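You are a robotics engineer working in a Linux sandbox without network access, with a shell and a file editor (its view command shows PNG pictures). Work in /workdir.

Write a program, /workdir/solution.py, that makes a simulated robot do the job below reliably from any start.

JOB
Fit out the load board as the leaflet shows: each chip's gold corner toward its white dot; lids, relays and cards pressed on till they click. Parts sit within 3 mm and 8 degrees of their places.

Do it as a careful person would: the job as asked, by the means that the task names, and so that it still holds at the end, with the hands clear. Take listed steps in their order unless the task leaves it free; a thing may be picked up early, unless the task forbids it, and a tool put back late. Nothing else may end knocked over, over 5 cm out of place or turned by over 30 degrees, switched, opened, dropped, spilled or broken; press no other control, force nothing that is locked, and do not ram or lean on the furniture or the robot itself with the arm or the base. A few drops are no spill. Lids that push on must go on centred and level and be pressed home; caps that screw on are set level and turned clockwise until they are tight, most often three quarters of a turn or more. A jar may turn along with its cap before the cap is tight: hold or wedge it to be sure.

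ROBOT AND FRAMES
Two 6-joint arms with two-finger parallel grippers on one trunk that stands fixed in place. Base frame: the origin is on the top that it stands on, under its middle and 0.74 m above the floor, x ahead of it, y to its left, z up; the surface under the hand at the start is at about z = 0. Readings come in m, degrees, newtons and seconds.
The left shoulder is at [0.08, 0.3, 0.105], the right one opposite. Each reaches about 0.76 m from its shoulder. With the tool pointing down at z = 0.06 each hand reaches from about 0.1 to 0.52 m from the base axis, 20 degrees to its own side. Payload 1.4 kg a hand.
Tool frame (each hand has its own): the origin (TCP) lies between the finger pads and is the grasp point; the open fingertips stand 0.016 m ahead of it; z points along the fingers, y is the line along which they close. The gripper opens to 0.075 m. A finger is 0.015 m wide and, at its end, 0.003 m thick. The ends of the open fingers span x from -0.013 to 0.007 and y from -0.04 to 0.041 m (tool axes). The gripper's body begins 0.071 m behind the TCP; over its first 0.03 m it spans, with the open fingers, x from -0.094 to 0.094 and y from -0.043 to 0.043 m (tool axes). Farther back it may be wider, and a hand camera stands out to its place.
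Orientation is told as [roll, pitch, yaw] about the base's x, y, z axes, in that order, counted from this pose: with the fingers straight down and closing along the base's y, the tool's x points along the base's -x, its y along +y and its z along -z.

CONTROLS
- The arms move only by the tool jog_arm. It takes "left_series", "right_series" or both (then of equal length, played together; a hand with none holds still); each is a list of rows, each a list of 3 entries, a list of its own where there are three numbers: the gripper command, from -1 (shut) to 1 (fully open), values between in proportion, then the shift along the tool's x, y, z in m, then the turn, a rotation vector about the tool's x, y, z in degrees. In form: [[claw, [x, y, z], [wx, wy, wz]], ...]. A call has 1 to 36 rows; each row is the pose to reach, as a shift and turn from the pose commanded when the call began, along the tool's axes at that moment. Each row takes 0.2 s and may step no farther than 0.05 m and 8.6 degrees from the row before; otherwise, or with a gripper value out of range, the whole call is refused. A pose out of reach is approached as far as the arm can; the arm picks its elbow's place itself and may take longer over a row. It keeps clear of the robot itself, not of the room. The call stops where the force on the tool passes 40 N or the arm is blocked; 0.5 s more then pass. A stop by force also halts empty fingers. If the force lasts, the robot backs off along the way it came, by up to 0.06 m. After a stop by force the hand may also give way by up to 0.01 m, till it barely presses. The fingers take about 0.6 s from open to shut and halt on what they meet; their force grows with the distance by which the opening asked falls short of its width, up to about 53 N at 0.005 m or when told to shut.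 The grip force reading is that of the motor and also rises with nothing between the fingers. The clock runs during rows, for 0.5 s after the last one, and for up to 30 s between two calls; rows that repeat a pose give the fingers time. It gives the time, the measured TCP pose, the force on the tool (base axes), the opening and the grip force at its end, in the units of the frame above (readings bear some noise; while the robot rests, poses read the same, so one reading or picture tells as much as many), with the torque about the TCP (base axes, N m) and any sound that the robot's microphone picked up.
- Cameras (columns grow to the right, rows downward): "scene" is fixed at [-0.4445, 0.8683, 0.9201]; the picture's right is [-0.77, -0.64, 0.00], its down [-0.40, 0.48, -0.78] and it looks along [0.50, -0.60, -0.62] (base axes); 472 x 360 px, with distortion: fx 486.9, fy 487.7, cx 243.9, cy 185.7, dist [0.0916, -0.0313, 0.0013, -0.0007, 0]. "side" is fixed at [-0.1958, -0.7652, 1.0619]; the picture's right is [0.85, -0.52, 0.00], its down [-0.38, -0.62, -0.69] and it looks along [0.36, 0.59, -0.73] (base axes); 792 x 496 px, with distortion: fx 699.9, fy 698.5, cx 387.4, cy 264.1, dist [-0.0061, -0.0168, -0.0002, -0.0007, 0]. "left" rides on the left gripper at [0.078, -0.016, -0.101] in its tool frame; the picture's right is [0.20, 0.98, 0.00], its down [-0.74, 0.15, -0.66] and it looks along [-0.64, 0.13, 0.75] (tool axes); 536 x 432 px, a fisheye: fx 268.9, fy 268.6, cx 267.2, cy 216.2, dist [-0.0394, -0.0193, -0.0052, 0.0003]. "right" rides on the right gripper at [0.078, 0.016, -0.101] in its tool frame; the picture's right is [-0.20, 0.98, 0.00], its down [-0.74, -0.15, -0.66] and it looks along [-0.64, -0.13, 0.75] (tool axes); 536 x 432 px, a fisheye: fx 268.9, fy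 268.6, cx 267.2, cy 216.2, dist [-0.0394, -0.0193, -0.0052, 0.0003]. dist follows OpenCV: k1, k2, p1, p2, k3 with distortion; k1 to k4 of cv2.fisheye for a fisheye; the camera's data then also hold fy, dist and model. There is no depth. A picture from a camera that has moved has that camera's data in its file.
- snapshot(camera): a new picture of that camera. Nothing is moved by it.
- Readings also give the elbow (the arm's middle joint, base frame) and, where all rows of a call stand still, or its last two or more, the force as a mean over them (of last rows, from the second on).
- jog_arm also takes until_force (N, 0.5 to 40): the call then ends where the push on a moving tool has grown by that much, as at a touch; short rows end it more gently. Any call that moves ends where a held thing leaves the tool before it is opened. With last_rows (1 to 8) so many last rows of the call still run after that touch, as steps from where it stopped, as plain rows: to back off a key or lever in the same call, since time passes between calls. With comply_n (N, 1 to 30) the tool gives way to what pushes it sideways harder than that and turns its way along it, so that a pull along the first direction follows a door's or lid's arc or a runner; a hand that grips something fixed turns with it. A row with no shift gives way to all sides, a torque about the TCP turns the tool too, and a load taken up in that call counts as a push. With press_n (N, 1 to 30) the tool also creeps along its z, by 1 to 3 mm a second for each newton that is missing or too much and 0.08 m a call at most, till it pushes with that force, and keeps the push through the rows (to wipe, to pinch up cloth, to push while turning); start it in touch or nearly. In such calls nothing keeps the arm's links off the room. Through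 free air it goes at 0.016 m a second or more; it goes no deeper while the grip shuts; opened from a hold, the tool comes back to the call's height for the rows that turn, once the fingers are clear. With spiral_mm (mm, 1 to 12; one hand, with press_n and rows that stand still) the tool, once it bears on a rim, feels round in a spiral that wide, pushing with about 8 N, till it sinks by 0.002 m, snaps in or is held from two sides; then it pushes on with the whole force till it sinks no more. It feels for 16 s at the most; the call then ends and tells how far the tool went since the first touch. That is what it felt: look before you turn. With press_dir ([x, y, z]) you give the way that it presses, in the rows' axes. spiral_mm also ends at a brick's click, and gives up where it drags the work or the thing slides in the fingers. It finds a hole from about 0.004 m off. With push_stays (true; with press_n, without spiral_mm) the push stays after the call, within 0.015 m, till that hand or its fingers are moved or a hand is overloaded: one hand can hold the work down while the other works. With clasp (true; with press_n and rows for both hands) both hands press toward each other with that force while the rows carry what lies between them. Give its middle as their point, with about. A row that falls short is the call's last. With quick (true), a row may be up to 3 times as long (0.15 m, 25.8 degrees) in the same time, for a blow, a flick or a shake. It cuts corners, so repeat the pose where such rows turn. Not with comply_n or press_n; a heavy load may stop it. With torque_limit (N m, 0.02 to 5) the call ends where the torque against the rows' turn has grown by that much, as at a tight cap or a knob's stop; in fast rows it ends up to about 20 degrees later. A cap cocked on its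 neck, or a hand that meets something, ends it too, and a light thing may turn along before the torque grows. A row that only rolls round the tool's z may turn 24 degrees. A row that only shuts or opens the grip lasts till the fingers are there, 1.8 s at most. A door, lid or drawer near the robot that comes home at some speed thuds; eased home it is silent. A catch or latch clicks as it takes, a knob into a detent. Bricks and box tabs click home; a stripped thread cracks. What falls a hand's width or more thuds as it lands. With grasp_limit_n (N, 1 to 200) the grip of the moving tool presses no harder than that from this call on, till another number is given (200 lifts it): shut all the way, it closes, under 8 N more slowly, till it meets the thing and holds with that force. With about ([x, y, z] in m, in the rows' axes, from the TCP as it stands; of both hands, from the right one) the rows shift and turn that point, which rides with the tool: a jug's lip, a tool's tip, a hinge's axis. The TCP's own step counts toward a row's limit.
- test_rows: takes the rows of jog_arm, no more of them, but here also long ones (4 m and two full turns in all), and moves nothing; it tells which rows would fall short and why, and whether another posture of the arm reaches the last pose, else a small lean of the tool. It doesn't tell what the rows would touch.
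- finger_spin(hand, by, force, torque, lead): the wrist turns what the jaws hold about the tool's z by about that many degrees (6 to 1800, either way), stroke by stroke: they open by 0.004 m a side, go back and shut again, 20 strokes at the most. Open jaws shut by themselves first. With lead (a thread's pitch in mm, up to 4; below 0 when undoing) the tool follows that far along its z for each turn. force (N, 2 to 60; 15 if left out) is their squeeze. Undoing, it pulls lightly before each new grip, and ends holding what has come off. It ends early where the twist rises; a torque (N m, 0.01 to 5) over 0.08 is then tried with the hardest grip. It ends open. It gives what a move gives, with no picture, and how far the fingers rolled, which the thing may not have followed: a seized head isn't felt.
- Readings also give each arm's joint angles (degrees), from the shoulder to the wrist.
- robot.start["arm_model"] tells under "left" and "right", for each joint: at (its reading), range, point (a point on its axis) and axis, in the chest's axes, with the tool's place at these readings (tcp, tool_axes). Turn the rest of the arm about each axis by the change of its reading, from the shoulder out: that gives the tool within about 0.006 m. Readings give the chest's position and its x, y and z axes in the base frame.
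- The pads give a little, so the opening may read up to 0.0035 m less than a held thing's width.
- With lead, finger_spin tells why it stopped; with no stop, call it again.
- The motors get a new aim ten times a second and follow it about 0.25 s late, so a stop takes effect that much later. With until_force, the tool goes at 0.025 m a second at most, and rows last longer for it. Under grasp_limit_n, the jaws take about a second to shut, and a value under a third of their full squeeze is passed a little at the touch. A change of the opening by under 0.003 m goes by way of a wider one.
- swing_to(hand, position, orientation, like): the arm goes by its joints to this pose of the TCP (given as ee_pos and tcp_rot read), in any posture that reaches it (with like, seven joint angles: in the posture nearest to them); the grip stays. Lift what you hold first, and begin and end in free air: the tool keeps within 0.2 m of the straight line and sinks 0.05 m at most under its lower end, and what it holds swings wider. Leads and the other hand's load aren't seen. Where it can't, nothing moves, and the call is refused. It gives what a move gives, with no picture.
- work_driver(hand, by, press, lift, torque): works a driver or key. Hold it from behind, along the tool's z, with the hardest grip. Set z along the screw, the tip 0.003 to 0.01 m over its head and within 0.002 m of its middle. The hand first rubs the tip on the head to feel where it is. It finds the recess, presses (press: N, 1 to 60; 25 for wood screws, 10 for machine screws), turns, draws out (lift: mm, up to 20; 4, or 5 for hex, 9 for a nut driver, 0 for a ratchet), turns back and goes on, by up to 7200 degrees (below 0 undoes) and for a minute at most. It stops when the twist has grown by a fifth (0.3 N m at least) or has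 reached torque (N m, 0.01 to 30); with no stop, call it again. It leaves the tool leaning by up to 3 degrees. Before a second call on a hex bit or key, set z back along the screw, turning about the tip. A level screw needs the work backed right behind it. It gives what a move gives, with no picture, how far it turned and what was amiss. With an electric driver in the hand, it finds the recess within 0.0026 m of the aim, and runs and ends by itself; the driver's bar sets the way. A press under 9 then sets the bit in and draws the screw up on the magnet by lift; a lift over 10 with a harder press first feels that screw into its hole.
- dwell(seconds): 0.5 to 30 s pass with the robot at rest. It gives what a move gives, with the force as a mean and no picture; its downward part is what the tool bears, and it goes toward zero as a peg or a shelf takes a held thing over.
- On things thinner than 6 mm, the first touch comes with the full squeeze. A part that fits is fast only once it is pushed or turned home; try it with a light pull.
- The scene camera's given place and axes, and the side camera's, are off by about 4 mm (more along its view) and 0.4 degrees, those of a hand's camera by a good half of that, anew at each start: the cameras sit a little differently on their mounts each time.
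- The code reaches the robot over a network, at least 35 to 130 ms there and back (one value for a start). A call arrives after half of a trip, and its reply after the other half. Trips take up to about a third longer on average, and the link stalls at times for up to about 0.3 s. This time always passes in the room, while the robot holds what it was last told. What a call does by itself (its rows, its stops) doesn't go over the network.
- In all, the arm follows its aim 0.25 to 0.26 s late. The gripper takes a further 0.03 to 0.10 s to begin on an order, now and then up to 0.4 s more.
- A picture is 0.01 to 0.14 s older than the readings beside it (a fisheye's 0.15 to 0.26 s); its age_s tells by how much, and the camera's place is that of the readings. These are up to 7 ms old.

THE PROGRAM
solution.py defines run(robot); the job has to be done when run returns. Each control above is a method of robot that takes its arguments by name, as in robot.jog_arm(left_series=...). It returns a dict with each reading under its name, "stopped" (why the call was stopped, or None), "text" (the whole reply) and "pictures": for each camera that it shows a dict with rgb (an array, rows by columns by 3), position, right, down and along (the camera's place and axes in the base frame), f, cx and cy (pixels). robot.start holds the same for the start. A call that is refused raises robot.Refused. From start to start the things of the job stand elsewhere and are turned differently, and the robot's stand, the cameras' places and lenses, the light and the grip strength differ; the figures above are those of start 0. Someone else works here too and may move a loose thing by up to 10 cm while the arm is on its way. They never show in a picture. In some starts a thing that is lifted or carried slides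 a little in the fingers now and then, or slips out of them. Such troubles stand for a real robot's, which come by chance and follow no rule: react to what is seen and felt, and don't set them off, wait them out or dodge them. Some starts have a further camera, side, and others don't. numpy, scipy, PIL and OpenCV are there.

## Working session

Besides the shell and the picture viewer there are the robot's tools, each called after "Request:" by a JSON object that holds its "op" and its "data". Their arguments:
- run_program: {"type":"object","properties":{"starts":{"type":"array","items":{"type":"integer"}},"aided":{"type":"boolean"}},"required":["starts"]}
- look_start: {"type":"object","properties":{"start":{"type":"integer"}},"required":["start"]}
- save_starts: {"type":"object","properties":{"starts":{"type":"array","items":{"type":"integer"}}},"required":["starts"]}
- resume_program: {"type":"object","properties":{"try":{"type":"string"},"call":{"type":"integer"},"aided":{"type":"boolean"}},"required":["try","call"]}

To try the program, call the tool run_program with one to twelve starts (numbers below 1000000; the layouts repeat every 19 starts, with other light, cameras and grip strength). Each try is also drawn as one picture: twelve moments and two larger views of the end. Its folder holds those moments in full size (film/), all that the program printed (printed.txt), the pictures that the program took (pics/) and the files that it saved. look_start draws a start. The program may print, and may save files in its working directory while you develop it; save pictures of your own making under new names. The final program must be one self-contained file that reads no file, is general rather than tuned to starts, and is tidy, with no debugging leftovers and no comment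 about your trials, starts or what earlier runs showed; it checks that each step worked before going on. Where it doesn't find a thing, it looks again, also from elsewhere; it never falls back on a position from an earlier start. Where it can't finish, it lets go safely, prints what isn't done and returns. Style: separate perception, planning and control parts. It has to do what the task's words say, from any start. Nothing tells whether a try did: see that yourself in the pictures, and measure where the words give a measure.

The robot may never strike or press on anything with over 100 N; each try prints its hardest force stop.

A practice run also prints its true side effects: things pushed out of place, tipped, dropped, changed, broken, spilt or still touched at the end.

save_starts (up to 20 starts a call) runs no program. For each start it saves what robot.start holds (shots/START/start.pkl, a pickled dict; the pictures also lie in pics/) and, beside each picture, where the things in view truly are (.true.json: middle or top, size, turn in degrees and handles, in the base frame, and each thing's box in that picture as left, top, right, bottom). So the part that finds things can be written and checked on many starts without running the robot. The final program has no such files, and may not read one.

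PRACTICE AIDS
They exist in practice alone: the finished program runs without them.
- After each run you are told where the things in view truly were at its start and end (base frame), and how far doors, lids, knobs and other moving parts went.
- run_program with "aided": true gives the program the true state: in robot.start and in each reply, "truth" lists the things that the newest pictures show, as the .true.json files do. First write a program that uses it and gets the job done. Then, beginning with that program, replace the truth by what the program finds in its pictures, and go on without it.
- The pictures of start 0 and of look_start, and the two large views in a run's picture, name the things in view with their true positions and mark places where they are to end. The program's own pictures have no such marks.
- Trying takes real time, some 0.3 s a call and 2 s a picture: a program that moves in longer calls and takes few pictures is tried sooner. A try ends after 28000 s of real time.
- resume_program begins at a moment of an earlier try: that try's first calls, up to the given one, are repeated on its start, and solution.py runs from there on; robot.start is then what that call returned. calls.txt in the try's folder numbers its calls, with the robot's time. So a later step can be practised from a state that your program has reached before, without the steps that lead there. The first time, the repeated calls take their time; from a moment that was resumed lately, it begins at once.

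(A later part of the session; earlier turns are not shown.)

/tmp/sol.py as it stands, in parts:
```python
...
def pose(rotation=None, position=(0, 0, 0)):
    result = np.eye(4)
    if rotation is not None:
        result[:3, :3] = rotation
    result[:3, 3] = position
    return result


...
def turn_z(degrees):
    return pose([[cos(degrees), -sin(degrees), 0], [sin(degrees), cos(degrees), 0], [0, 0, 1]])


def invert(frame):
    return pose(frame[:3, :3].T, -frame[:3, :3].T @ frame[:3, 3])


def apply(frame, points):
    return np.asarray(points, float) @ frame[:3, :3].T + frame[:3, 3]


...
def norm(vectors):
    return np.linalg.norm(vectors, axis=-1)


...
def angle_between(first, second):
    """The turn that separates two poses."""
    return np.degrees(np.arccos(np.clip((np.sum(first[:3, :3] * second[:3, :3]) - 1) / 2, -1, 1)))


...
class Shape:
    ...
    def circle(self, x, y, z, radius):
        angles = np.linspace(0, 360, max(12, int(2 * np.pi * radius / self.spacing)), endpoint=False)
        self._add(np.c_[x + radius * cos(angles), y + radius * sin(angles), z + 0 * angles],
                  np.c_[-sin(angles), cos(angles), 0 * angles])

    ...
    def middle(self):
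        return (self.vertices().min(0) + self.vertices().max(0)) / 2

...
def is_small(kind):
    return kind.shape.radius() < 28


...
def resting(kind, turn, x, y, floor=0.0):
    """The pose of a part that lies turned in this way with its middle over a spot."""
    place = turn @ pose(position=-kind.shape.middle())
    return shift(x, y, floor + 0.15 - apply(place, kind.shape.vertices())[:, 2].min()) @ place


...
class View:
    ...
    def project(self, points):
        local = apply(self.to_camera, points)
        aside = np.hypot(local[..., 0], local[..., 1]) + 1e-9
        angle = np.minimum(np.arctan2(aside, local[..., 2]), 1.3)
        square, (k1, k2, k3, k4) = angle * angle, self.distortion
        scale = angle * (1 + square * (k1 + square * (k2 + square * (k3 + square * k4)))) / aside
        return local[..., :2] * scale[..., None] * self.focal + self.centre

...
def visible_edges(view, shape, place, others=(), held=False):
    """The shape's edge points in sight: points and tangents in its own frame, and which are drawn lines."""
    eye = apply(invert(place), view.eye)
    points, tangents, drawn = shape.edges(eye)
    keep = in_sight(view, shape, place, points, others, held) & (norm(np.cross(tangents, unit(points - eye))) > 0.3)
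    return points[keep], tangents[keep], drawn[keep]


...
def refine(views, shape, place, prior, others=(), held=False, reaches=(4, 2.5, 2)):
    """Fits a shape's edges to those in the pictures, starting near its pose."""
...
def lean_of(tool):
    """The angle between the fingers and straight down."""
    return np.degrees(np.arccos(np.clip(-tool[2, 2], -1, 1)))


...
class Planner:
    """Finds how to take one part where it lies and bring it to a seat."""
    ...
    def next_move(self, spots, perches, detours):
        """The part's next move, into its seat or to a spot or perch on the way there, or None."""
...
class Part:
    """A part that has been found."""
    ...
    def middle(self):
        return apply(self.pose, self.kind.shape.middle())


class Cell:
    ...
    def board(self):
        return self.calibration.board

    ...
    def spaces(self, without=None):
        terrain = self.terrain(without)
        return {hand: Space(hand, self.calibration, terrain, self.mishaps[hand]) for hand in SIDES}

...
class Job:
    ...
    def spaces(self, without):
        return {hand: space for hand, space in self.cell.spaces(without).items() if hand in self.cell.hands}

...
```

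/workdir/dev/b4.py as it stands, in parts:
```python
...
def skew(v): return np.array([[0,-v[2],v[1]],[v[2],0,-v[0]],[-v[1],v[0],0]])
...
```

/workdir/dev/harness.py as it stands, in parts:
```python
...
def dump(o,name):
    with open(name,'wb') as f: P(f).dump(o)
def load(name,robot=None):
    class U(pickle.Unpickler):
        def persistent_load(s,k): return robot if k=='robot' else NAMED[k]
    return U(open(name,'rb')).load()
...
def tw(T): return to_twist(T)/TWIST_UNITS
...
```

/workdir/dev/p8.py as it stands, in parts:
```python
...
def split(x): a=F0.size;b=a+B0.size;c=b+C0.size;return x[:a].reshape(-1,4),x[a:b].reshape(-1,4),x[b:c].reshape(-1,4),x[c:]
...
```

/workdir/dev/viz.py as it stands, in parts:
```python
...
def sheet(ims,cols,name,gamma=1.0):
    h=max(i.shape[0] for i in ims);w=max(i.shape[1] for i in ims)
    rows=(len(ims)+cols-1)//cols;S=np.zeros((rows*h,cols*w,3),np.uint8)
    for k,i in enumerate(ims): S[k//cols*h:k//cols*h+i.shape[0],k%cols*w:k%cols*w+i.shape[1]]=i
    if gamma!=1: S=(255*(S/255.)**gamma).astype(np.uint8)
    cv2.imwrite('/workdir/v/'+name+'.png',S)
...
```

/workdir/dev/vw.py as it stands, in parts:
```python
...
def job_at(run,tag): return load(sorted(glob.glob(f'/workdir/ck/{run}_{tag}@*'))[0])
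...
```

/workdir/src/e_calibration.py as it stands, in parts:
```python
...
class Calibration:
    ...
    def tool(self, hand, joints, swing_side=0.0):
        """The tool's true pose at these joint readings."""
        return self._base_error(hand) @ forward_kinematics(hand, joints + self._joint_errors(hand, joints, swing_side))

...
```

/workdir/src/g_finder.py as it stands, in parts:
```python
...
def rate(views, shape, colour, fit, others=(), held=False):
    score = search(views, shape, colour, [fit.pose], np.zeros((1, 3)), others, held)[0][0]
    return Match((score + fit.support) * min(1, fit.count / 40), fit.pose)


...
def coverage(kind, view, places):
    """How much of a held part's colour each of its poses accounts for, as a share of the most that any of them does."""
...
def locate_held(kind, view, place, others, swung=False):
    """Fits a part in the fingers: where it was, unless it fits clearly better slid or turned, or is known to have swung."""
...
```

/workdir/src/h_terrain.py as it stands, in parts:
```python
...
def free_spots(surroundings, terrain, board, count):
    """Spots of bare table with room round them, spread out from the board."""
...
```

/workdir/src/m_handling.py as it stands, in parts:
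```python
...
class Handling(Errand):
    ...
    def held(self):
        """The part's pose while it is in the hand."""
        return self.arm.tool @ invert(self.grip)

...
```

View /workdir/v/sv.png

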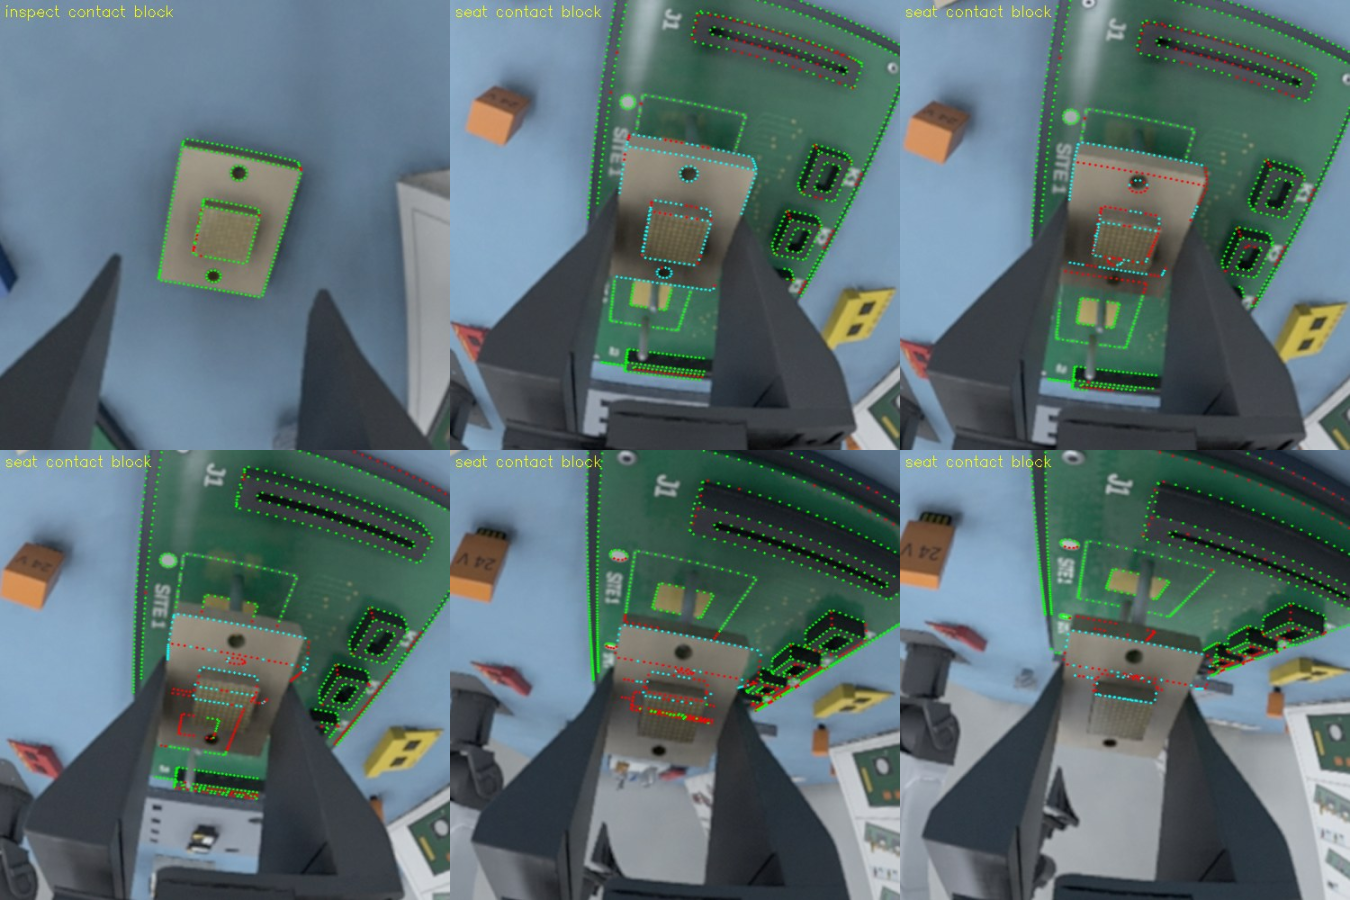

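```bash
cd /workdir; cat > dev/h12.py <<'F'
# in-hand fits of non-cards: plain fit against the searched one
from vw import *
builtins.log=lambda *a:None
import g_finder
part=int(sys.argv[1]);rows=[]
fs=sorted(glob.glob('/workdir/ck/keep/02[78]*held.pkl')+glob.glob('/workdir/ck/keep/03*held.pkl'))
for f in fs[part::2]:
    kind,view,place=load(f)
    if kind in CARDS: continue
    pads=view.tool@pose(position=PAD_MIDDLE)
    fit=refine([view],kind.shape,place,Prior(place,pads,(1.5,.3,1.5,.4,.8,.4)),(),held=True);m0=rate([view],kind.shape,kind.colour,fit,(),True)
    m=locate_held(kind,view,place,()) if m0.quality<2.05 else m0
    t=tw(invert(pads)@m.pose@invert(m0.pose)@pads)
    rows.append((f,kind.name,m0.quality,m.quality,t,fit.support,m.pose,coverage(kind,view,[m0.pose,m.pose])))
pickle.dump(rows,open(f'/tmp/h12_{part}.pkl','wb'))
F
cd dev; time (python h12.py 0 & python h12.py 1; wait); cat > h13.py <<'F'
from vw import *
rows=sorted(sum([pickle.load(open(f'/tmp/h12_{p}.pkl','rb')) for p in (0,1)],[]),key=lambda r:r[0])
print(len(rows),sum(r[2]<2.05 for r in rows))
for f,n,q0,q,t,s,P,c in rows:
    if norm(t[:3])>1.5 or abs(t[4])>3 or q<1.6: print(os.path.basename(f)[:16],n,'q0 %.2f s %.2f q %.2f'%(q0,s,q),t[[0,2,4]].round(1),c.round(2))
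F
python h13.py
```

```text
918 352
027_start10_0200 socket lid q0 0.83 s 0.33 q 2.06 [-3.3 -2.1 -1.4] [0.84 1.  ]
027_start16_0121 chip nest q0 1.97 s 0.78 q 2.25 [ 2.2  7.2 15. ] [0.45 1.  ]
027_start3_0265_ heat sink q0 1.98 s 0.75 q 2.25 [ 0.1 -0.3  6.8] [1. 1.]
027_start3_0325_ heat sink q0 1.48 s 0.81 q 1.48 [ 0. -0.  0.] [1. 1.]
027_start3_0415_ white relay q0 2.01 s 0.68 q 2.18 [ 0.1  0.  -3.2] [0.96 1.  ]
027_start3_0479_ orange relay q0 1.17 s 0.42 q 1.82 [-2.1  7.8 21.2] [-0.46 -0.12]
027_start3_0482_ orange relay q0 0.69 s 0.35 q 1.31 [ -8.6  -1.1 -12.1] [-1.07 -1.06]
027_start3_0503_ orange relay q0 1.16 s 0.50 q 1.16 [-0. -0. -0.] [-0.6 -0.6]
027_start3_0506_ orange relay q0 1.11 s 0.33 q 1.12 [4.3 5.4 0. ] [-0.39  0.21]
027_start3_0510_ orange relay q0 1.26 s 0.59 q 1.64 [ 3.9 -3.3 18. ] [-0.51 -0.23]
027_start7_0272_ heat sink q0 1.50 s 0.85 q 1.50 [0. 0. 0.] [-0.46 -0.46]
028_start19_0284 heat sink q0 1.48 s 0.80 q 1.48 [ 0.  0. -0.] [-3.12 -3.12]
028_start19_0288 heat sink q0 1.47 s 0.80 q 1.47 [ 0.  0. -0.] [-3.32 -3.32]
028_start19_0421 orange relay q0 1.12 s 0.40 q 1.98 [ 1.  -3.7  3.4] [-0.63 -0.54]
028_start24_0323 white relay q0 1.26 s 0.61 q 1.03 [ -7.7   1.8 -18. ] [-2.11 -1.18]
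028_start24_0401 orange relay q0 1.35 s 0.45 q 1.27 [ 3.2  5.8 -0.1] [0.28 1.  ]
028_start25_0230 heat sink q0 1.75 s 0.70 q 1.92 [-1.4  2.8  0.6] [0.94 1.  ]
028_start25_0371 orange relay q0 1.43 s 0.55 q 1.96 [2.7 4.6 0.4] [-0.9  -0.87]
028_start25_0375 orange relay q0 0.36 s 0.34 q 0.99 [ -7.8  -4.8 -21.6] [-2.06 -1.36]
028_start32_0082 contact block q0 1.74 s 0.80 q 1.19 [ 1.   5.2 15.1] [-2.36 -0.31]
028_start32_0086 contact block q0 1.57 s 0.77 q 0.98 [ 0.8  0.2 24.2] [-2.84 -0.86]
028_start32_0294 heat sink q0 1.56 s 0.80 q 1.56 [ 0.  0. -0.] [-0.17 -0.17]
028_start32_0786 orange relay q0 1.96 s 0.82 q 2.41 [ 0.3 -1.4 -3.2] [0.88 1.  ]
028_start36_0286 white relay q0 1.87 s 0.60 q 1.89 [ 0.1  7.7 24. ] [-0.7  -0.13]
028_start36_0317 white relay q0 1.87 s 0.57 q 1.93 [ 0.9  7.3 24.2] [-0.73 -0.18]
028_start36_0345 white relay q0 1.92 s 0.57 q 1.96 [ 1.8  6.3 24.1] [-0.79 -0.17]
028_start36_0376 white relay q0 1.87 s 0.58 q 1.88 [ 0.3  7.4 24. ] [-0.87 -0.19]
028_start36_0407 white relay q0 1.93 s 0.60 q 1.95 [ 0.1  8.5 23.8] [-0.73 -0.08]
028_start36_0453 white relay q0 1.26 s 0.42 q 2.23 [-0.4 -4.2  3. ] [-0.98 -0.78]
028_start36_0469 white relay q0 1.85 s 0.58 q 2.16 [ 1.7 -2.7  6.5] [-0.77 -0.65]
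028_start36_0757 white relay q0 2.00 s 0.58 q 1.91 [ 0.2  8.7 24.4] [-0.81 -0.12]
028_start36_0799 white relay q0 1.88 s 0.56 q 2.28 [ 1.7 -2.7  6.7] [-0.52 -0.4 ]
033_start49_0536 white relay q0 1.14 s 0.38 q 1.44 [-4.   1.7 24. ] [-0.29  0.52]
033_start50_0214 socket lid q0 1.29 s 0.46 q 2.09 [ 3.7 -1.3 -3.9] [0.97 1.  ]
033_start50_0260 heat sink q0 1.44 s 0.77 q 0.63 [-8.9 -5.4 18. ] [-2.69 -0.49]
033_start50_0263 heat sink q0 1.57 s 0.75 q 1.57 [0. 0. 0.] [-2.55 -2.55]
033_start50_0360 orange relay q0 1.36 s 0.46 q 1.36 [0. 0. 0.] [-0.47 -0.47]
033_start50_0364 orange relay q0 1.89 s 0.55 q 2.20 [1.1 2.9 6.6] [0.14 0.23]
033_start51_0082 contact block q0 1.70 s 0.80 q 1.17 [ 1.   5.5 14.8] [-2.87 -1.15]
033_start51_0085 contact block q0 1.64 s 0.79 q 0.96 [ 1.4 -0.  24. ] [-3.54 -1.33]
033_start51_0287 heat sink q0 1.42 s 0.78 q 1.42 [-0. -0. -0.] [-3.59 -3.59]
033_start51_0291 heat sink q0 1.56 s 0.85 q 1.56 [-0. -0. -0.] [-3.65 -3.65]
033_start51_0347 white relay q0 0.65 s 0.36 q 1.37 [-7.2 -5.3 11.9] [-2.11 -1.72]
033_start51_0376 white relay q0 1.51 s 0.60 q 1.51 [0. 0. 0.] [-0.11 -0.11]
033_start51_0380 white relay q0 1.66 s 0.54 q 2.11 [  3.2   3.9 -23.5] [0.68 1.  ]
033_start51_0476 white relay q0 1.80 s 0.68 q 1.87 [0.1 3.1 0.4] [0.21 0.39]
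033_start51_0494 white relay q0 1.00 s 0.53 q 1.61 [0.8 3.6 0.4] [-0.72 -0.59]
033_start51_0498 white relay q0 1.46 s 0.44 q 1.91 [  0.2   8.5 -17.8] [0.74 1.  ]
033_start51_0538 white relay q0 1.08 s 0.47 q 1.30 [ -4.1   8.1 -14.9] [-0.51 -0.11]
033_start51_0559 orange relay q0 1.60 s 0.64 q 2.14 [-0.   1.1  8.3] [-0.2  -0.21]
033_start51_0563 orange relay q0 1.52 s 0.71 q 1.52 [ 0.  0. -0.] [-1.03 -1.03]
033_start51_0591 orange relay q0 1.55 s 0.73 q 1.93 [-1.3  3.4  9.5] [-0.75 -0.74]
033_start51_0854 white relay q0 1.13 s 0.69 q 1.33 [-1.3  1.9  0.3] [-1.65 -1.64]
033_start51_0858 white relay q0 1.21 s 0.73 q 1.40 [-1.4  2.3  0.5] [-2.04 -2.03]
033_start51_0882 white relay q0 1.14 s 0.70 q 1.35 [-1.3  1.8  0.4] [-1.86 -1.85]
033_start51_0886 white relay q0 1.37 s 0.85 q 1.37 [ 0. -0.  0.] [-1.95 -1.95]
033_start53_0307 white relay q0 2.01 s 0.73 q 2.20 [-0.1  0.   3.1] [1. 1.]
033_start55_0338 white relay q0 2.03 s 0.68 q 2.33 [ 1.1 -1.6 -2.8] [1. 1.]
033_start56_0271 heat sink q0 1.53 s 0.84 q 1.53 [ 0.  0. -0.] [-0.59 -0.59]
033_start56_0278 heat sink q0 1.57 s 0.84 q 1.57 [0. 0. 0.] [-0.81 -0.81]
034_start60_0337 orange relay q0 1.53 s 0.75 q 1.53 [ 0. -0.  0.] [-1.7 -1.7]
034_start60_0341 orange relay q0 1.58 s 0.73 q 1.58 [ 0.  0. -0.] [-1.85 -1.85]
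034_start60_0365 orange relay q0 1.34 s 0.46 q 1.34 [-0.  0. -0.] [-0.75 -0.75]
034_start64_0330 white relay q0 2.02 s 0.67 q 2.27 [-1.1  1.6  2.8] [0.4 0.4]
034_start68_0071 contact block q0 2.03 s 0.87 q 1.46 [ 1.1  4.3 16. ] [-0.38  1.  ]
034_start68_0075 contact block q0 1.08 s 0.43 q 1.49 [ 1.7  3.  23.8] [0.2 1. ]
034_start68_0079 contact block q0 1.31 s 0.48 q 1.34 [ 3.9  1.8 10.7] [0.45 1.  ]
034_start68_0090 contact block q0 0.70 s 0.29 q 1.52 [-0.4 -0.4  3.5] [-0.14  1.  ]
034_start68_0094 contact block q0 1.40 s 0.58 q 1.40 [0. 0. 0.] [0.72 0.72]
034_start68_0098 contact block q0 1.39 s 0.60 q 1.39 [0.8 5.1 6.1] [0.53 1.  ]
034_start68_0574 orange relay q0 1.55 s 0.81 q 1.55 [-0. -0.  0.] [-0.16 -0.16]
034_start70_0269 heat sink q0 1.15 s 0.61 q 1.15 [ 0. -0. -0.] [-4.29 -4.29]
034_start70_0271 heat sink q0 1.27 s 0.63 q 1.27 [-0.  0.  0.] [-4.14 -4.14]
034_start70_0384 white relay q0 1.73 s 0.43 q 2.50 [ 2.4 -1.5 -6.1] [0.95 1.  ]
034_start70_0497 orange relay q0 1.36 s 0.48 q 1.47 [0.7 0.3 3. ] [0.92 1.  ]
034_start70_0501 orange relay q0 1.14 s 0.29 q 1.19 [9.9 7.3 0.2] [0.45 1.  ]
034_start70_0505 orange relay q0 1.44 s 0.34 q 2.00 [-3.3 -2.9  0.2] [1.   0.92]
034_start73_0120 chip nest q0 1.93 s 0.74 q 1.96 [1.7 4.  9.4] [0.63 1.  ]
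real	1m39.779s
user	3m3.106s
sys	0m1.230s
```

```bash
cd /workdir/dev; cat > h14.py <<'F'
from vw import *
from viz import sheet
builtins.log=lambda *a:None
def ov(view,S,T,at,z=2.6,box=230):
    c=view.project(at);A=np.array([[z,0,box/2-z*c[0]],[0,z,box/2-z*c[1]]]);im=cv2.warpAffine(view.rgb[:,:,::-1].copy(),A,(box,box),flags=cv2.INTER_CUBIC);im=np.ascontiguousarray((255*(im/255.)**.6).astype(np.uint8))
    if T is not None:
        for q in view.project(apply(T,visible_edges(view,S,T,(),True)[0])): cv2.circle(im,tuple(np.round((A@[*q,1])*8).astype(int)),5,(0,255,0),-1,cv2.LINE_AA,3)
    return im
ims=[]
for key in sys.argv[1:]:
    f=glob.glob(f'/workdir/ck/keep/0{key.split(":")[0]}_start{key.split(":")[1]}_{int(key.split(":")[2]):04d}_held.pkl')[0];kind,view,place=load(f)
    m=locate_held(kind,view,place,());at=apply(place,kind.shape.middle());z=2.8 if is_small(kind) else 1.8
    for T,tx in ((place,key),(m.pose,'q%.2f'%m.quality)):
        im=ov(view,kind.shape,T,at,z);cv2.putText(im,tx,(3,14),0,.45,(0,255,255));ims.append(im)
sheet(ims,6,'sv')
F
python h14.py 34:70:269 33:51:82 34:60:337 34:60:365 34:70:497 34:70:501 34:73:120 27:16:121 33:50:360 28:24:323 28:25:371 28:24:401 28:19:421 27:10:200 33:50:214
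```

```text
(no output)
```

View /workdir/v/sv.png

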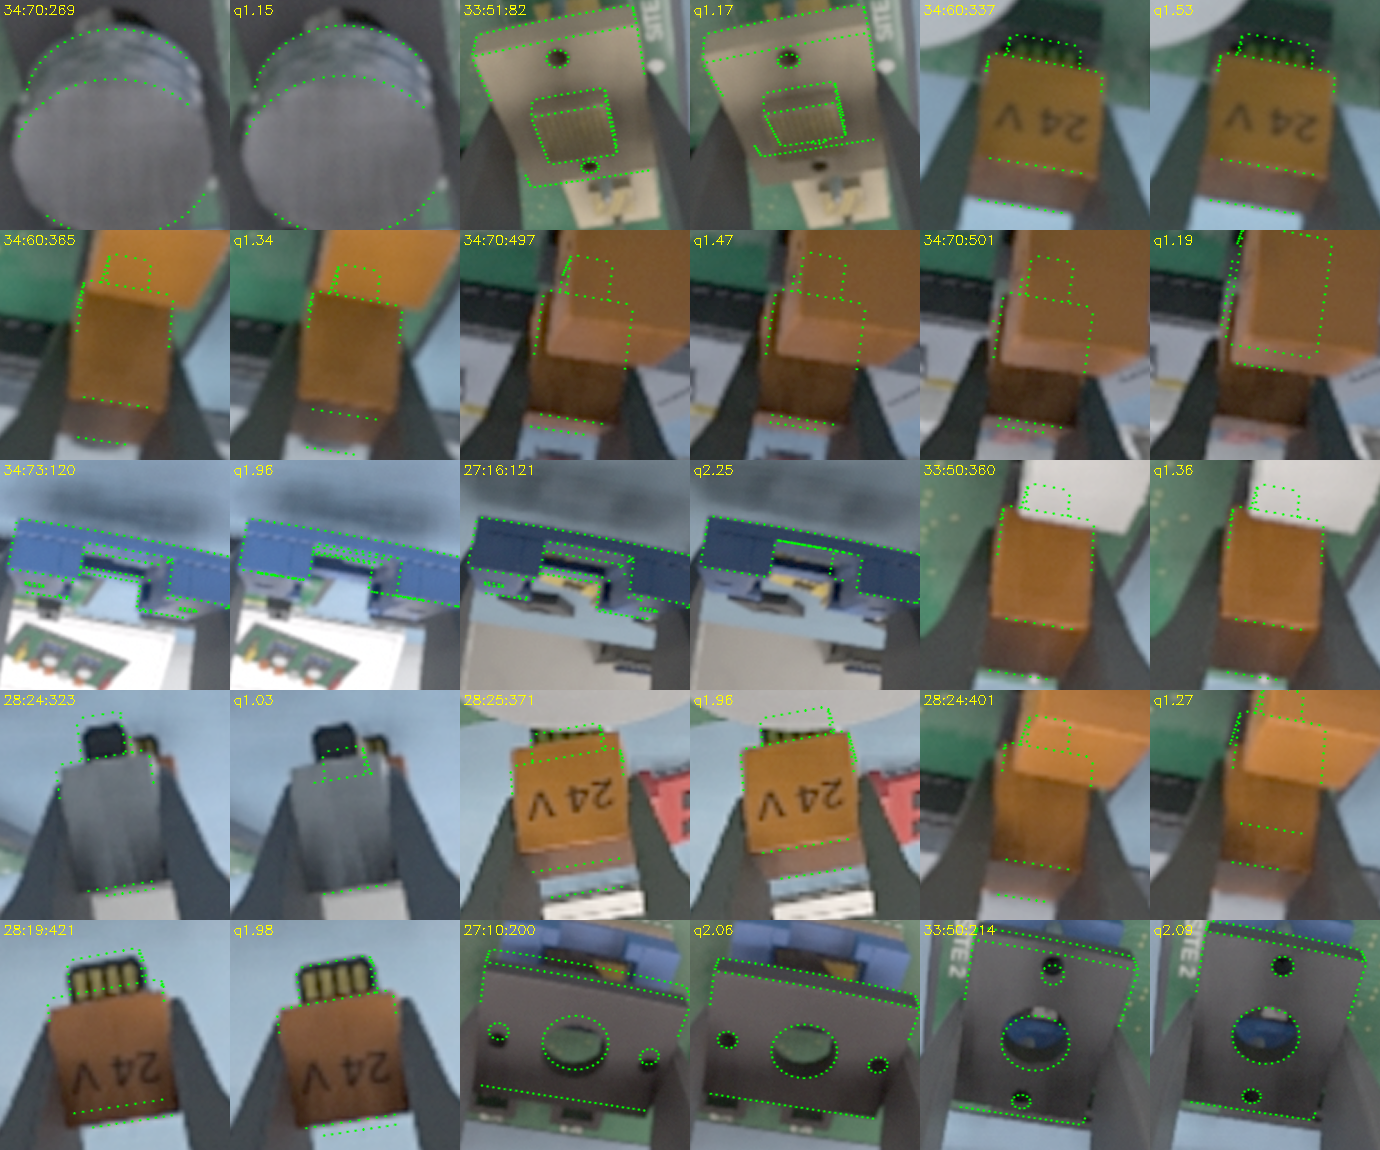

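```bash
cd /workdir; grep -E "^(38[5-9]|39[0-9]|40[0-1]|44[0-6]) " runs/034_start70/trace.txt | cut -c1-330; grep -A3 "robot_link.py" runs/034_start70/log.txt | grep -v "^--" | cut -c1-250 | head -12; for k in "027_start10 200" "033_start50 214" "028_start25 371" "028_start25 230" "028_start19 421"; do set -- $k; grep -B7 -E "held.*#$2$" runs/$1/log.txt | grep -v "board\|now" | cut -c1-130; echo; done
```

```text
385 730.3 jog r 3  [89.5, 7.1, 0.0, 128.9, 62.3, 109.1, -41.7] P [144, -135, 32] F [1.7, -1.4, 0.3] M [-0.02, 0.05, 0.01] w 14.9
386 732.1 jog r 6  [89.2, 9.0, 0.0, 129.2, 60.6, 109.1, -41.6] P [144, -135, 24] F [-2.5, 1.4, 8.3] M [-0.01, 0.17, -0.06] w 14.9
387 733.0 jog r 2  [89.2, 8.9, 0.0, 129.2, 60.7, 109.2, -41.6] P [145, -135, 25] F [-0.8, 0.1, 2.0] M [0.02, 0.1, -0.01] w 14.9
388 734.0 jog r 2  [89.2, 9.0, 0.0, 129.4, 60.7, 109.2, -41.6] P [144, -135, 24] F [-1.4, 0.1, 1.7] M [-0.08, 0.04, 0.02] w 21.9
389 735.4 jog r 4  [89.1, 5.7, 0.0, 126.0, 67.2, 109.3, -41.7] P [145, -134, 51] F [0.9, -0.4, -1.6] M [0.04, -0.01, 0.01] w 21.9
390 737.9 jog r 2  [89.2, 5.7, 0.0, 125.9, 67.3, 109.3, -41.6] P [145, -135, 51] F [1.5, 0.4, -0.9] M [0.04, 0.08, 0.01] w 31.8
391 739.1 jog r 3  [95.1, 14.7, 0.0, 118.7, 74.5, 112.3, -33.8] P [130, -121, 59] F [0.4, -2.5, -0.2] M [0.03, 0.08, -0.01] w 31.8
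392 snap 
393 741.1 jog r 7  [93.7, 14.5, 0.0, 122.0, 70.8, 113.2, -35.2] P [138, -128, 48] F [-0.9, 1.2, -1.2] M [-0.02, -0.01, -0.04] w 31.8 right hand out of reach, approached as far as the arm can: row 2 (row 2: the arm would meet the robot's body; short by 0.006 m and 0.0 degrees)
394 741.9 swi r 0  [93.8, 14.6, 0.0, 122.1, 70.8, 113.1, -35.2] P [138, -128, 48] F [0.4, 0.0, -0.3] M [0.0, 0.02, -0.04] w 31.8
395 742.9 jog r 2  [93.8, 14.6, 0.0, 122.1, 70.8, 113.1, -35.2] P [138, -128, 48] F [-0.2, -0.1, 0.3] M [0.05, 0.0, 0.02] w 31.8
396 743.8 jog r 2  [93.8, 14.6, 0.0, 122.1, 70.8, 113.1, -35.2] P [138, -128, 48] F [-0.7, 0.1, 0.0] M [0.04, 0.0, 0.03] w 31.8
397 745.0 jog r 3  [93.5, 12.1, 0.0, 119.7, 75.4, 113.2, -35.5] P [139, -128, 68] F [-1.3, 0.3, -1.6] M [0.06, -0.05, -0.01] w 31.8
398 747.5 jog r 2  [93.5, 12.1, 0.0, 119.7, 75.4, 113.2, -35.5] P [139, -128, 68] F [-1.1, 0.0, -0.6] M [0.05, -0.04, -0.01] w 31.8
399 748.3 jog r 2  [95.0, 13.3, 0.0, 119.4, 75.1, 113.2, -34.4] P [133, -125, 65] F [1.6, -3.4, 0.0] M [-0.06, -0.03, 0.03] w 31.8 right hand out of reach, approached as far as the arm can: row 1 (row 1: the arm would meet the robot's body; short by 0.004 m and 0.0 degrees)
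400 749.0 swi r 0  [94.9, 13.2, 0.0, 119.4, 75.1, 113.2, -34.4] P [134, -125, 65] F [-0.3, 0.3, 0.0] M [-0.02, -0.02, -0.03] w 31.8
401 750.0 jog r 2  [94.9, 13.3, 0.0, 119.4, 75.1, 113.2, -34.4] P [134, -125, 65] F [0.4, 0.0, 0.8] M [0.0, 0.01, -0.05] w 31.8
440 796.2 jog r 2  [95.7, 11.3, 0.0, 116.0, 80.0, 113.2, -33.7] P [130, -121, 87] F [-0.5, 0.0, -1.2] M [0.02, 0.0, -0.01] w 31.8
441 797.2 jog r 3  [95.7, 13.5, 0.0, 118.2, 76.7, 113.3, -33.6] P [131, -123, 70] F [-1.3, -1.7, 1.3] M [-0.06, 0.02, -0.04] w 31.8 right hand out of reach, approached as far as the arm can: row 2 (row 2: the arm would meet the robot's body; short by 0.006 m and 0.0 degrees)
443 798.2 jog r 2  [95.7, 13.5, 0.0, 118.2, 76.7, 113.3, -33.6] P [131, -123, 70] F [0.7, -0.6, 1.0] M [-0.04, 0.01, -0.05] w 31.8
444 799.2 jog r 2  [95.7, 13.5, 0.0, 118.2, 76.7, 113.3, -33.6] P [131, -123, 70] F [0.1, -0.7, 1.2] M [-0.02, 0.03, -0.03] w 31.8
445 800.1 jog r 2  [95.6, 12.7, 0.0, 117.3, 78.5, 113.3, -33.6] P [132, -124, 78] F [-1.1, 0.7, -2.0] M [0.02, 0.02, 0.0] w 31.8
446 802.6 jog r 2  [95.6, 12.6, 0.0, 117.3, 78.5, 113.3, -33.6] P [131, -124, 78] F [-1.6, 0.9, -1.0] M [0.0, 0.03, 0.01] w 31.8
    return self._answer()
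           ~~~~~~~~~~~~^^
Refused: it found no way there; nothing moved
 #441
 SEAT chip on site 2 2.26 [ 0.1   0.3  -0.38  0.    0.5  -0.2 ] #190
 TRUTH [-4.  3. -1.] -90.0 0 [0.03, 0.035] #190
CK 5 call 190 t 343.9 cpu 77 #190
socket lid on site 1 at [216. 561.   4.] left 0.8 ('final', 1, 0, 56, 72) #190
 inspect 2.32 [ 0.39  0.69 -0.58  0.42 -0.25  0.29] #193
 down [-0.3   0.16  0.28 -0.08  0.   -0.05] #196
 closed 54.9 [-2.1  -0.63 -0.7   0.09 -0.4  -0.25] #197
  held 0.88 168 [-2.06  0.06 -1.41  0.   -1.08  0.04] #200

 SEAT socket lid on site 1 2.24 [ 0.03 -0.53 -0.88 -0.44  0.11 -0.15] #204
 TRUTH [-10.  -0.  -1.] 90.0 0 [0.036, 0.045] #204
CK 6 call 204 t 380.0 cpu 79 #204
socket lid on site 2 at [413. 284.   6.] left 0.8 ('final', 0, 0, 42, 58) #204
 inspect 2.44 [-0.68  0.53  0.42 -0.22  0.4   0.32] #207
 down [-0.55  0.28  0.34 -0.11 -0.13 -0.05] #210
 closed 41.1 [-0.12 -0.5   0.53 -0.11 -0.03 -0.05] #211
  held 2.09 0 [ 0.63 -0.04  2.46 -0.15 -2.3  -0.03] #214

 SEAT orange relay in K3 2.46 [-0.13 -0.01  0.4   0.46  0.06  0.26] #361
 TRUTH [14. -2. -0.] -90.0 0 [0.014, 0.044] #361
CK 12 call 361 t 627.4 cpu 109 #361
orange relay in K4 at [554.  -3.  16.] right 2.2 ('final', 30, 30, 21, 37) #361
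 inspect 2.36 [ 1.55 -2.6  -0.53 -0.07 -0.96 -2.39] #364
 down [ 0.18  0.37 -0.77 -0.06  0.1  -0.3 ] #367
 closed 20.1 [-0.79 -0.08 -0.82  0.02 -0.   -0.29] #368
  held 2.2 0 [ 1.45  0.16  3.84 -0.01  0.42  0.07] #371

 SEAT socket lid on site 2 2.3 [ 0.37  0.29 -0.43 -0.01 -0.34 -0.14] #220
 TRUTH [14. -2. -1.] 90.0 0 [0.036, 0.045] #220
CK 7 call 220 t 408.2 cpu 83 #220
heat sink on site 1 at [  99. -101.   15.] left 0.5 ('final', 0, 0, 32, 48) #220
 inspect 2.38 [ 0.92  0.17 -1.4   0.12 -0.34 -0.  ] #223
 down [ 0.55  1.19  1.18 -0.24 -0.    0.1 ] #226
 closed 30.4 [-0.02  0.47  1.42 -0.15 -0.11 -0.05] #227
  held 1.75 0 [ 0.88 -0.19  1.1   0.08 -0.24 -0.02] #230

NO PLAN [] #378
 find orange relay [(1.67, [558.0, -150.0, 15.0], 1.0)] #410
 find orange relay [(1.67, [558.0, -150.0, 15.0], 1.0)] #410
orange relay in K4 at [ 558. -150.   15.] right 4.2 ('stage [400. 112.   0.]', 52, 38, 21, 37) #410
 inspect 2.22 [ 2.23  0.61  0.15 -0.78 -0.69 -2.83] #414
 down [ 1.1   1.33  0.05 -0.3   0.25 -0.04] #417
 closed 20.2 [-0.38  0.43  0.55  0.02 -0.17 -0.36] #418
  held 1.59 0 [-2.82 -0.15  2.61  0.05  6.48 -0.04] #421
```

```bash
cd /workdir; cat src/i_motion.py; sed -n 1,74p src/b_robot.py
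```

```text
from h_terrain import *


# ======================================================================================================================
# Planning: collision checks and ways through free air
# ======================================================================================================================

FINGER_LEVELS = np.array([16, 13, 10, 6, 2, -4, -12, -20, -30, -40, -50, -60, -70.0])
FINGER_BACKS = np.interp(-FINGER_LEVELS, (-16, -11.7, 25, 55, 70), (-8.5, -10.5, -42, -92, -94))
FINGER_THICKNESSES = np.interp(-FINGER_LEVELS, (-16, 12, 49, 70), (3, 7.6, 23, 26))
FINGER_SKIN = np.array([(x, y, z) for z, back, thickness in zip(FINGER_LEVELS, FINGER_BACKS, FINGER_THICKNESSES)
                        for x in np.linspace(back, 6.5, 6 if z > 0 else 9) for y in (0.8, thickness)])
BODY_SKIN = np.vstack([lattice(np.linspace(-94, 8, 7), np.linspace(-43, 43, 6), (-71, -100)),
                       lattice((-76, -44, -12), (-32, 0, 32), (-125, -150))])
CAMERA_AXES = np.array([(-0.2, 0.98, 0), (-0.74, -0.15, -0.66), (-0.64, -0.13, 0.75)])
CAMERA_SKIN = np.vstack([(78, 16, -101) + lattice((-18, 0, 18), (-18, 0, 18), (0, -30)) @ CAMERA_AXES,
                         lattice((25, 50), (-5, 25), (-120,))])
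CAMERA_BALLS, CAMERA_RADIUS = np.array([(84, 20.6, -131.6), (80, 17, -108)]), 17.0
BALL = unit(np.vstack([np.eye(3), -np.eye(3), lattice((-1, 1), (-1, 1), (-1, 1))]))

TRAVEL_HEIGHT = 38.0

# The room that the robot keeps free round its own parts.
ARM_FOOT, LINK_RADIUS = np.array([38.0, 108, 58]), 48.5
POST_AXIS, POST_RADIUS, POST_FOOT_RADIUS = np.array([(36.0, 0, 10), (-113, 0, 400)]), 26.0, 40.0


def finger_skin(opening):
    return np.vstack([finger_points(FINGER_SKIN, side, opening) for side in (-1, 1)])


def arm_skin(hand, joints):
    """Points on the wrist's motors and the forearm."""
    _, elbow, forearm_end, wrist = arm_points(hand, joints)
    outward = (turn_z(joints[0]) @ turn_y(sum(joints[1:4]) - 180))[:3, 0]
    middles = np.array([wrist, wrist + 55 * outward, forearm_end, (forearm_end + elbow) / 2])
    return (middles[:, None] + 42 * BALL).reshape(-1, 3)


def distance_to_segment(points, start, end):
    share = np.clip((points - start) @ (end - start) / np.sum((end - start) ** 2), 0, 1)
    return norm(points - start - share[:, None] * (end - start))


def robot_clearance(hand, joints, points):
    """How far points that ride with the tool, the camera and the forearm keep from the rest of the robot."""
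    tool, chain = forward_kinematics(hand, joints), arm_points(hand, joints)
    balls = apply(tool, np.vstack([points, CAMERA_BALLS * (1, -SIDES[hand], 1)]))
    radii = np.r_[np.zeros(len(points)), CAMERA_RADIUS, CAMERA_RADIUS]
    base, other = arm_base(hand), arm_base(hand) * (1, -1, 1)
    gaps = [distance_to_segment(balls, *chain[:2]) - radii - LINK_RADIUS]
    gaps += [(abs(balls - middle * (1, 1, 0)) - ARM_FOOT).max(1) - radii for middle in (base, other)]
    balls, radii = np.vstack([balls, chain[1:], chain[1:3].mean(0)]), np.r_[radii, [36] * 4]
    gaps += [distance_to_segment(balls, *POST_AXIS) - radii - POST_RADIUS,
             distance_to_segment(balls, other * (1, 1, 0), other * (1, 1, 4)) - radii - LINK_RADIUS - 12,
             np.hypot(np.maximum(0, norm(balls[:, :2]) - POST_FOOT_RADIUS),
                      np.maximum(0, balls[:, 2] - POST_FOOT_HEIGHT)) - radii - 15]
    return min(gap.min() for gap in gaps)


class Space:
    """Tells where one hand may go."""

    def __init__(self, hand, calibration, terrain, mishaps):
        self.hand, self.calibration, self.terrain, self.mishaps = hand, calibration, terrain, mishaps

    def bad_luck(self, tool):
        """An extra cost for poses near those at which something went wrong."""
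        return sum(2.0 for other in self.mishaps if norm(tool[:3, 3] - other[:3, 3]) < 20 and angle_between(tool, other) < 10)

    def joints(self, tool):
        return self.calibration.joints(self.hand, tool)

    def tool(self, joints):
        return self.calibration.tool(self.hand, joints)

    def bulk_clearance(self, joints, tool, opening):
        """The room left round everything but the fingers' ends."""
        fingers = finger_skin(opening)
        bulk = np.vstack([BODY_SKIN, CAMERA_SKIN * (1, -SIDES[self.hand], 1), fingers[fingers[:, 2] < -25]])
        return min(self.terrain.clearance(apply(tool, bulk), 5) - 3,
                   self.terrain.clearance(arm_skin(self.hand, joints), 12) - 3,
                   robot_clearance(self.hand, joints, np.vstack([BODY_SKIN, fingers])) - 5)

    def admits(self, joints, opening):
        """Whether a posture can be taken at all, with no room to spare."""
        return joint_margin(joints) > -0.5 and self.bulk_clearance(joints, self.tool(joints), opening) > -5

    def travel_clearance(self, joints, opening, load):
        tool = self.tool(joints)
        ends = apply(tool, np.vstack([finger_skin(opening), load]))
        return min(self.bulk_clearance(joints, tool, opening) - 5, self.terrain.clearance(ends, 12) - 12,
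                   ends[:, 2].min() - TRAVEL_HEIGHT)

    def raised(self, joints, height, radius=np.inf):
        """A posture like this one with the TCP that high, and the wrist no farther out than the radius."""
        tool = forward_kinematics(self.hand, joints)
        outward = turn_z(joints[0])[:3, 0]
        excess = max(0, (arm_points(self.hand, joints)[3] - arm_base(self.hand)) @ outward - radius)
        for pull in np.arange(excess, excess + 200, 10):
            higher = inverse_kinematics(self.hand, shift(z=max(0, height - tool[2, 3])) @ pose(position=-pull * outward) @ tool)
            if higher[2] > JOINT_LOW[2] + 6:
                break
        return np.clip(higher, JOINT_LOW, JOINT_HIGH)

    def route(self, start, goal, opening, load=np.zeros((0, 3))):
        """The postures along the lowest clear way between two postures, or along the clearest if none is clear."""
        slack = [min(0, self.travel_clearance(joints, opening, load)) for joints in (start, goal)]
        ends = [forward_kinematics(self.hand, joints)[:3, 3] for joints in (start, goal)]
        best, best_clearance = None, -np.inf
        for height, radius in [(0, np.inf), *lattice((85, 105, 130, 160, 200), (np.inf, 330, 250))]:
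            corners = [start, self.raised(start, height, radius), self.raised(goal, height, radius), goal]
            way = postures_between(self.hand, corners)
            clearance = np.inf
            for joints in way:
                spot = forward_kinematics(self.hand, joints)[:3, 3]
                allowance = min([0] + [room - 1 for room, end in zip(slack, ends) if norm((spot - end)[:2]) < 14])
                clearance = min(clearance, self.travel_clearance(joints, opening, load) - allowance)
                if clearance <= best_clearance:
                    break
            if clearance > best_clearance:
                best, best_clearance = way, clearance
            if clearance >= 0:
                break
        return best, best_clearance


def postures_between(hand, corners, step=22.0, turn=6.5):
    """Straight runs of the joints from corner to corner, cut into small steps."""
    way = []
    for start, end in zip(corners, corners[1:]):
        tools = [forward_kinematics(hand, start + share * (end - start)) for share in np.linspace(0, 1, 7)]
        length = max(max(norm(a[:3, 3] - b[:3, 3]) / step, angle_between(a, b) / turn) for a, b in zip(tools, tools[1:]))
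        way += [start + share * (end - start) for share in np.linspace(0, 1, int(np.ceil(6 * length - 1e-3)) + 1)[1:]]
    return way or [corners[-1]]


def parked_joints(hand):
    return np.array([55.0 * SIDES[hand], -5, 103, 60, 0, 0])


def viewpoints(hand):
    """Postures from which a hand's camera overlooks the table."""
    for swing, (shoulder, elbow, pitch), roll, spin in itertools.product(
            range(-100, 101, 20), ((-18, 107, 80), (-15, 92, 78), (2, 92, 80), (5, 76, 76), (22, 72, 78)),
            (-20, 0, 20), (-75, -35, 0, 35, 75)):
        yield np.array([swing, shoulder, elbow, pitch, roll, spin], float)
from a_geometry import *


# ======================================================================================================================
# The robot's build
# ======================================================================================================================

SIDES = {"left": 1, "right": -1}
SHOULDER_OUT, UPPER_ARM, FOREARM, FOREARM_BEND, WRIST_LINK = 20.0, 264.0, 252.2, 13.76, 74.0
WRIST_TO_TCP = np.array([44.0, 0.0, 166.4])
JOINT_LOW = np.array([-135.0, -80.0, 22.0, -87.0, -86.0, -116.0])
JOINT_HIGH = np.array([135.0, 112.0, 172.0, 87.0, 86.0, 116.0])
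FULL_OPENING = 75.0
PAD_MIDDLE = np.array([-2.5, 0, 10.0])

# A finger's corners in the tool frame, with y counted outward from its pad.
TIP_INNER, TIP_OUTER, TIP_BACK = (5.4, 0.0, 15.6), (5.3, 2.7, 15.9), (-9.8, -0.16, 11.7)
KNUCKLE, FINGER_SHOULDER, FINGER_BACK = (5.47, 7.52, -11.98), (5.57, 22.91, -49.03), (-41.82, 1.52, -25.24)
FINGER_FRONT = (6.07, 3.01, -53.6)
FINGER_PIECES = (
    np.array([TIP_INNER, TIP_OUTER, (-8.5, 0, 15), (-8.5, 2.7, 15), KNUCKLE, (5.7, 1, -12), (-31, 1, -12)]),
    np.array([KNUCKLE, (5.7, 1, -12), (-31, 1, -12), FINGER_SHOULDER, (5.6, 25, -64), (6, 2.5, -64), (-70, 2.5, -57)]),
)


def arm_base(hand):
    return np.array([60.0, 300.0 * SIDES[hand], 105.0])


def arm_points(hand, joints):
    """Shoulder, elbow, the forearm's end and the wrist, for joints (swing, shoulder, elbow, pitch, roll, spin)."""
    swing, shoulder, elbow, pitch = joints[:4]
    leans = np.array([90, shoulder, shoulder + elbow - FOREARM_BEND, shoulder + elbow + pitch])
    lengths = np.array([SHOULDER_OUT, UPPER_ARM, FOREARM, WRIST_LINK])
    out, up = np.cumsum(lengths * sin(leans)), np.cumsum(lengths * cos(leans))
    return arm_base(hand) + np.c_[out * cos(swing), out * sin(swing), up]


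def forward_kinematics(hand, joints):
    wrist = turn_z(joints[0]) @ turn_y(sum(joints[1:4]) - 180) @ turn_x(joints[4]) @ turn_z(joints[5])
    rotation = wrist[:3, :3] @ TOOL_DOWN
    return pose(rotation, arm_points(hand, joints)[3] + rotation @ WRIST_TO_TCP)


def inverse_kinematics(hand, tool):
    """The joints that give a tool pose, or those of the stretched arm if it is too far."""
    wrist = tool[:3, 3] - tool[:3, :3] @ WRIST_TO_TCP - arm_base(hand)
    swing = np.degrees(np.arctan2(wrist[1], wrist[0]))
    local = turn_z(-swing)[:3, :3] @ tool[:3, :3] @ TOOL_DOWN
    lean, roll, spin = np.degrees([np.arctan2(local[0, 2], local[2, 2]), np.arcsin(np.clip(-local[1, 2], -1, 1)),
                                   np.arctan2(local[1, 0], local[1, 1])])
    out, up = norm(wrist[:2]) - SHOULDER_OUT + WRIST_LINK * sin(lean), wrist[2] + WRIST_LINK * cos(lean)
    bend = np.degrees(np.arccos(np.clip(
        (out ** 2 + up ** 2 - UPPER_ARM ** 2 - FOREARM ** 2) / (2 * UPPER_ARM * FOREARM), -1, 1)))
    shoulder = np.degrees(np.arctan2(out, up) - np.arctan2(FOREARM * sin(bend), UPPER_ARM + FOREARM * cos(bend)))
    elbow = bend + FOREARM_BEND
    return np.array([swing, shoulder, elbow, lean + 180 - shoulder - elbow, roll, spin])


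def joint_margin(joints):
    return min((joints - JOINT_LOW).min(), (JOINT_HIGH - joints).min())


def joint_twists(hand, joints):
    """What a degree of each joint does to the tool, as columns of twists in the world's axes."""
    swung = turn_z(joints[0])
    leant = swung @ turn_y(sum(joints[1:4]) - 180)
    axes = np.array([swung[:3, 2], *[swung[:3, 1]] * 3, leant[:3, 0], (leant @ turn_x(joints[4]))[:3, 2]])
    pivots = np.vstack([arm_base(hand), arm_points(hand, joints)[[0, 1, 2, 3, 3]]])
    return np.radians(np.c_[np.cross(pivots, axes), axes].T)


def finger_points(corners, side, opening):
    return (np.asarray(corners, float) + (0, opening / 2, 0)) * (1, side, 1)
```

```bash
cd /workdir/dev; cat > g5.py <<'F'
from vw import *
builtins.log=lambda *a:None
job=job_at('034_start70','10');cell=job.cell;kind=WHITE_RELAY
def desc(m,P):
    if m is None: return None
    if isinstance(m,Touch): return 'drag',round(m.cost,1),m.way
    return m.hand,round(m.cost,1),m.final,m.goal[:3,3].round(),round(m.goal[2,2]),round(lean_of(P@m.skew@m.grip.frame)),round(lean_of(m.goal@m.grip.frame)),m.grip.hold.width,round(angle_between(m.skew,np.eye(4)))
for P in [resting(kind,turn_z(h),106,-381) for h in (56+90,56)]+[resting(kind,turn_z(45+h)@ON_END,118,-361) for h in (0,90,180,270)]:
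    part=Part(kind,P);cell.loose.append(part);t=time.time()
    pl=Planner(job.spaces(part),kind,P,cell.board@STEPS[11].seat);spots=cell.free_spots(part)
    print('pick',pl.pick_cost,'direct',desc(pl.direct,P),'next',desc(pl.next_move(spots,[],0),P),time.time()-t);cell.loose.remove(part)
print(np.array(spots).round()[:,:2].tolist())
h='right';j=np.array([93.7,14.5,122,70.8,23.2,-35.2])
for T in [cell.arms[h].readings]: print(T, cell.arms[h].reply['right_joint angles'])
F
python g5.py; sed -n '/^def free_spots/,$p' ../src/h_terrain.py; grep -n "POST_FOOT_HEIGHT" ../src/*.py; ls; grep -l "robot's body\|would meet" ../runs/*/trace.txt
```

```text
pick inf direct None next None 4.6848533153533936
pick inf direct None next None 3.2257542610168457
pick inf direct None next None 1.4632771015167236
pick inf direct None next None 1.7087366580963135
pick inf direct None next None 2.3178622722625732
pick inf direct None next None 2.5949795246124268
[[160.0, -56.0], [160.0, 16.0], [400.0, 64.0], [244.0, 100.0], [376.0, 136.0], [232.0, 172.0], [304.0, 208.0], [376.0, 208.0], [232.0, 244.0], [304.0, 280.0], [376.0, 280.0], [544.0, -368.0], [232.0, 316.0], [160.0, -464.0], [448.0, 304.0], [424.0, -464.0]]
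[ 41.97  33.5   73.12  71.95   1.27 -42.48] [42.0, 33.5, 0.0, 73.2, 71.9, 88.7, 42.5]
def free_spots(surroundings, terrain, board, count):
    """Spots of bare table with room round them, spread out from the board."""
    bare = cv2.erode(surroundings.bare().astype(np.uint8), np.ones((19, 19), np.uint8))
    spots = MAP_CELLS[::3, ::3][bare[::3, ::3] > 0]
    spots = spots[(terrain.height(spots, 42) < 3) & (terrain.height(spots, 80) < 50) & (spots[:, 0] > 90)]
    spots = spots[np.min([norm((spots - arm_base(hand))[:, :2]) for hand in SIDES], 0) > 170]
    chosen = []
    for spot in spots[np.argsort(norm(spots - board[:3, 3]))]:
        if len(chosen) < count and all(norm(spot - other) > 70 for other in chosen):
            chosen.append(spot)
    return chosen
../src/h_terrain.py:11:BASE_PLATE, POST_FOOT_HEIGHT = (50, 114), 46.0
../src/h_terrain.py:82:        heights[by_post] = np.minimum(heights[by_post], POST_FOOT_HEIGHT)
../src/i_motion.py:57:                      np.maximum(0, balls[:, 2] - POST_FOOT_HEIGHT)) - radii - 15]
__pycache__
b1.py
b2.py
b3.py
b4.py
b5.py
b6.py
bak
base.py
build.py
c1.py
c2.py
cal0.pkl
cal1.pkl
cal11.pkl
cal13.pkl
cal18.pkl
cal7.pkl
cal_old.py
devsol.sh
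dg.py
ed.py
edge.py
exp1.py
f1.pkl
f1.py
f2.py
f3.py
f4.py
f5.py
f6.py
f7.py
f9.py
g1.py
g2.py
g3.py
g4.py
g5.py
h1.py
h10.py
h11.py
h12.py
h13.py
h14.py
h2.py
h3.py
h4.py
h5.py
h6.py
h7.py
h8.py
h9.py
harness.py
hs.py
lg.py
models.py
mot.py
p1.py
p2.py
p3.py
p4.py
p5.py
p6.py
p7.py
p8.py
plot.py
probe.pkl
probe2.pkl
probe3.pkl
probeD.pkl
q1.py
q2.py
r1.py
rec.py
rel.py
sh.py
stub_survey.py
sv
t.py
viz.py
vw.py
x1.py
../runs/027_start16/trace.txt
../runs/028_start21/trace.txt
../runs/034_start70/trace.txt
```

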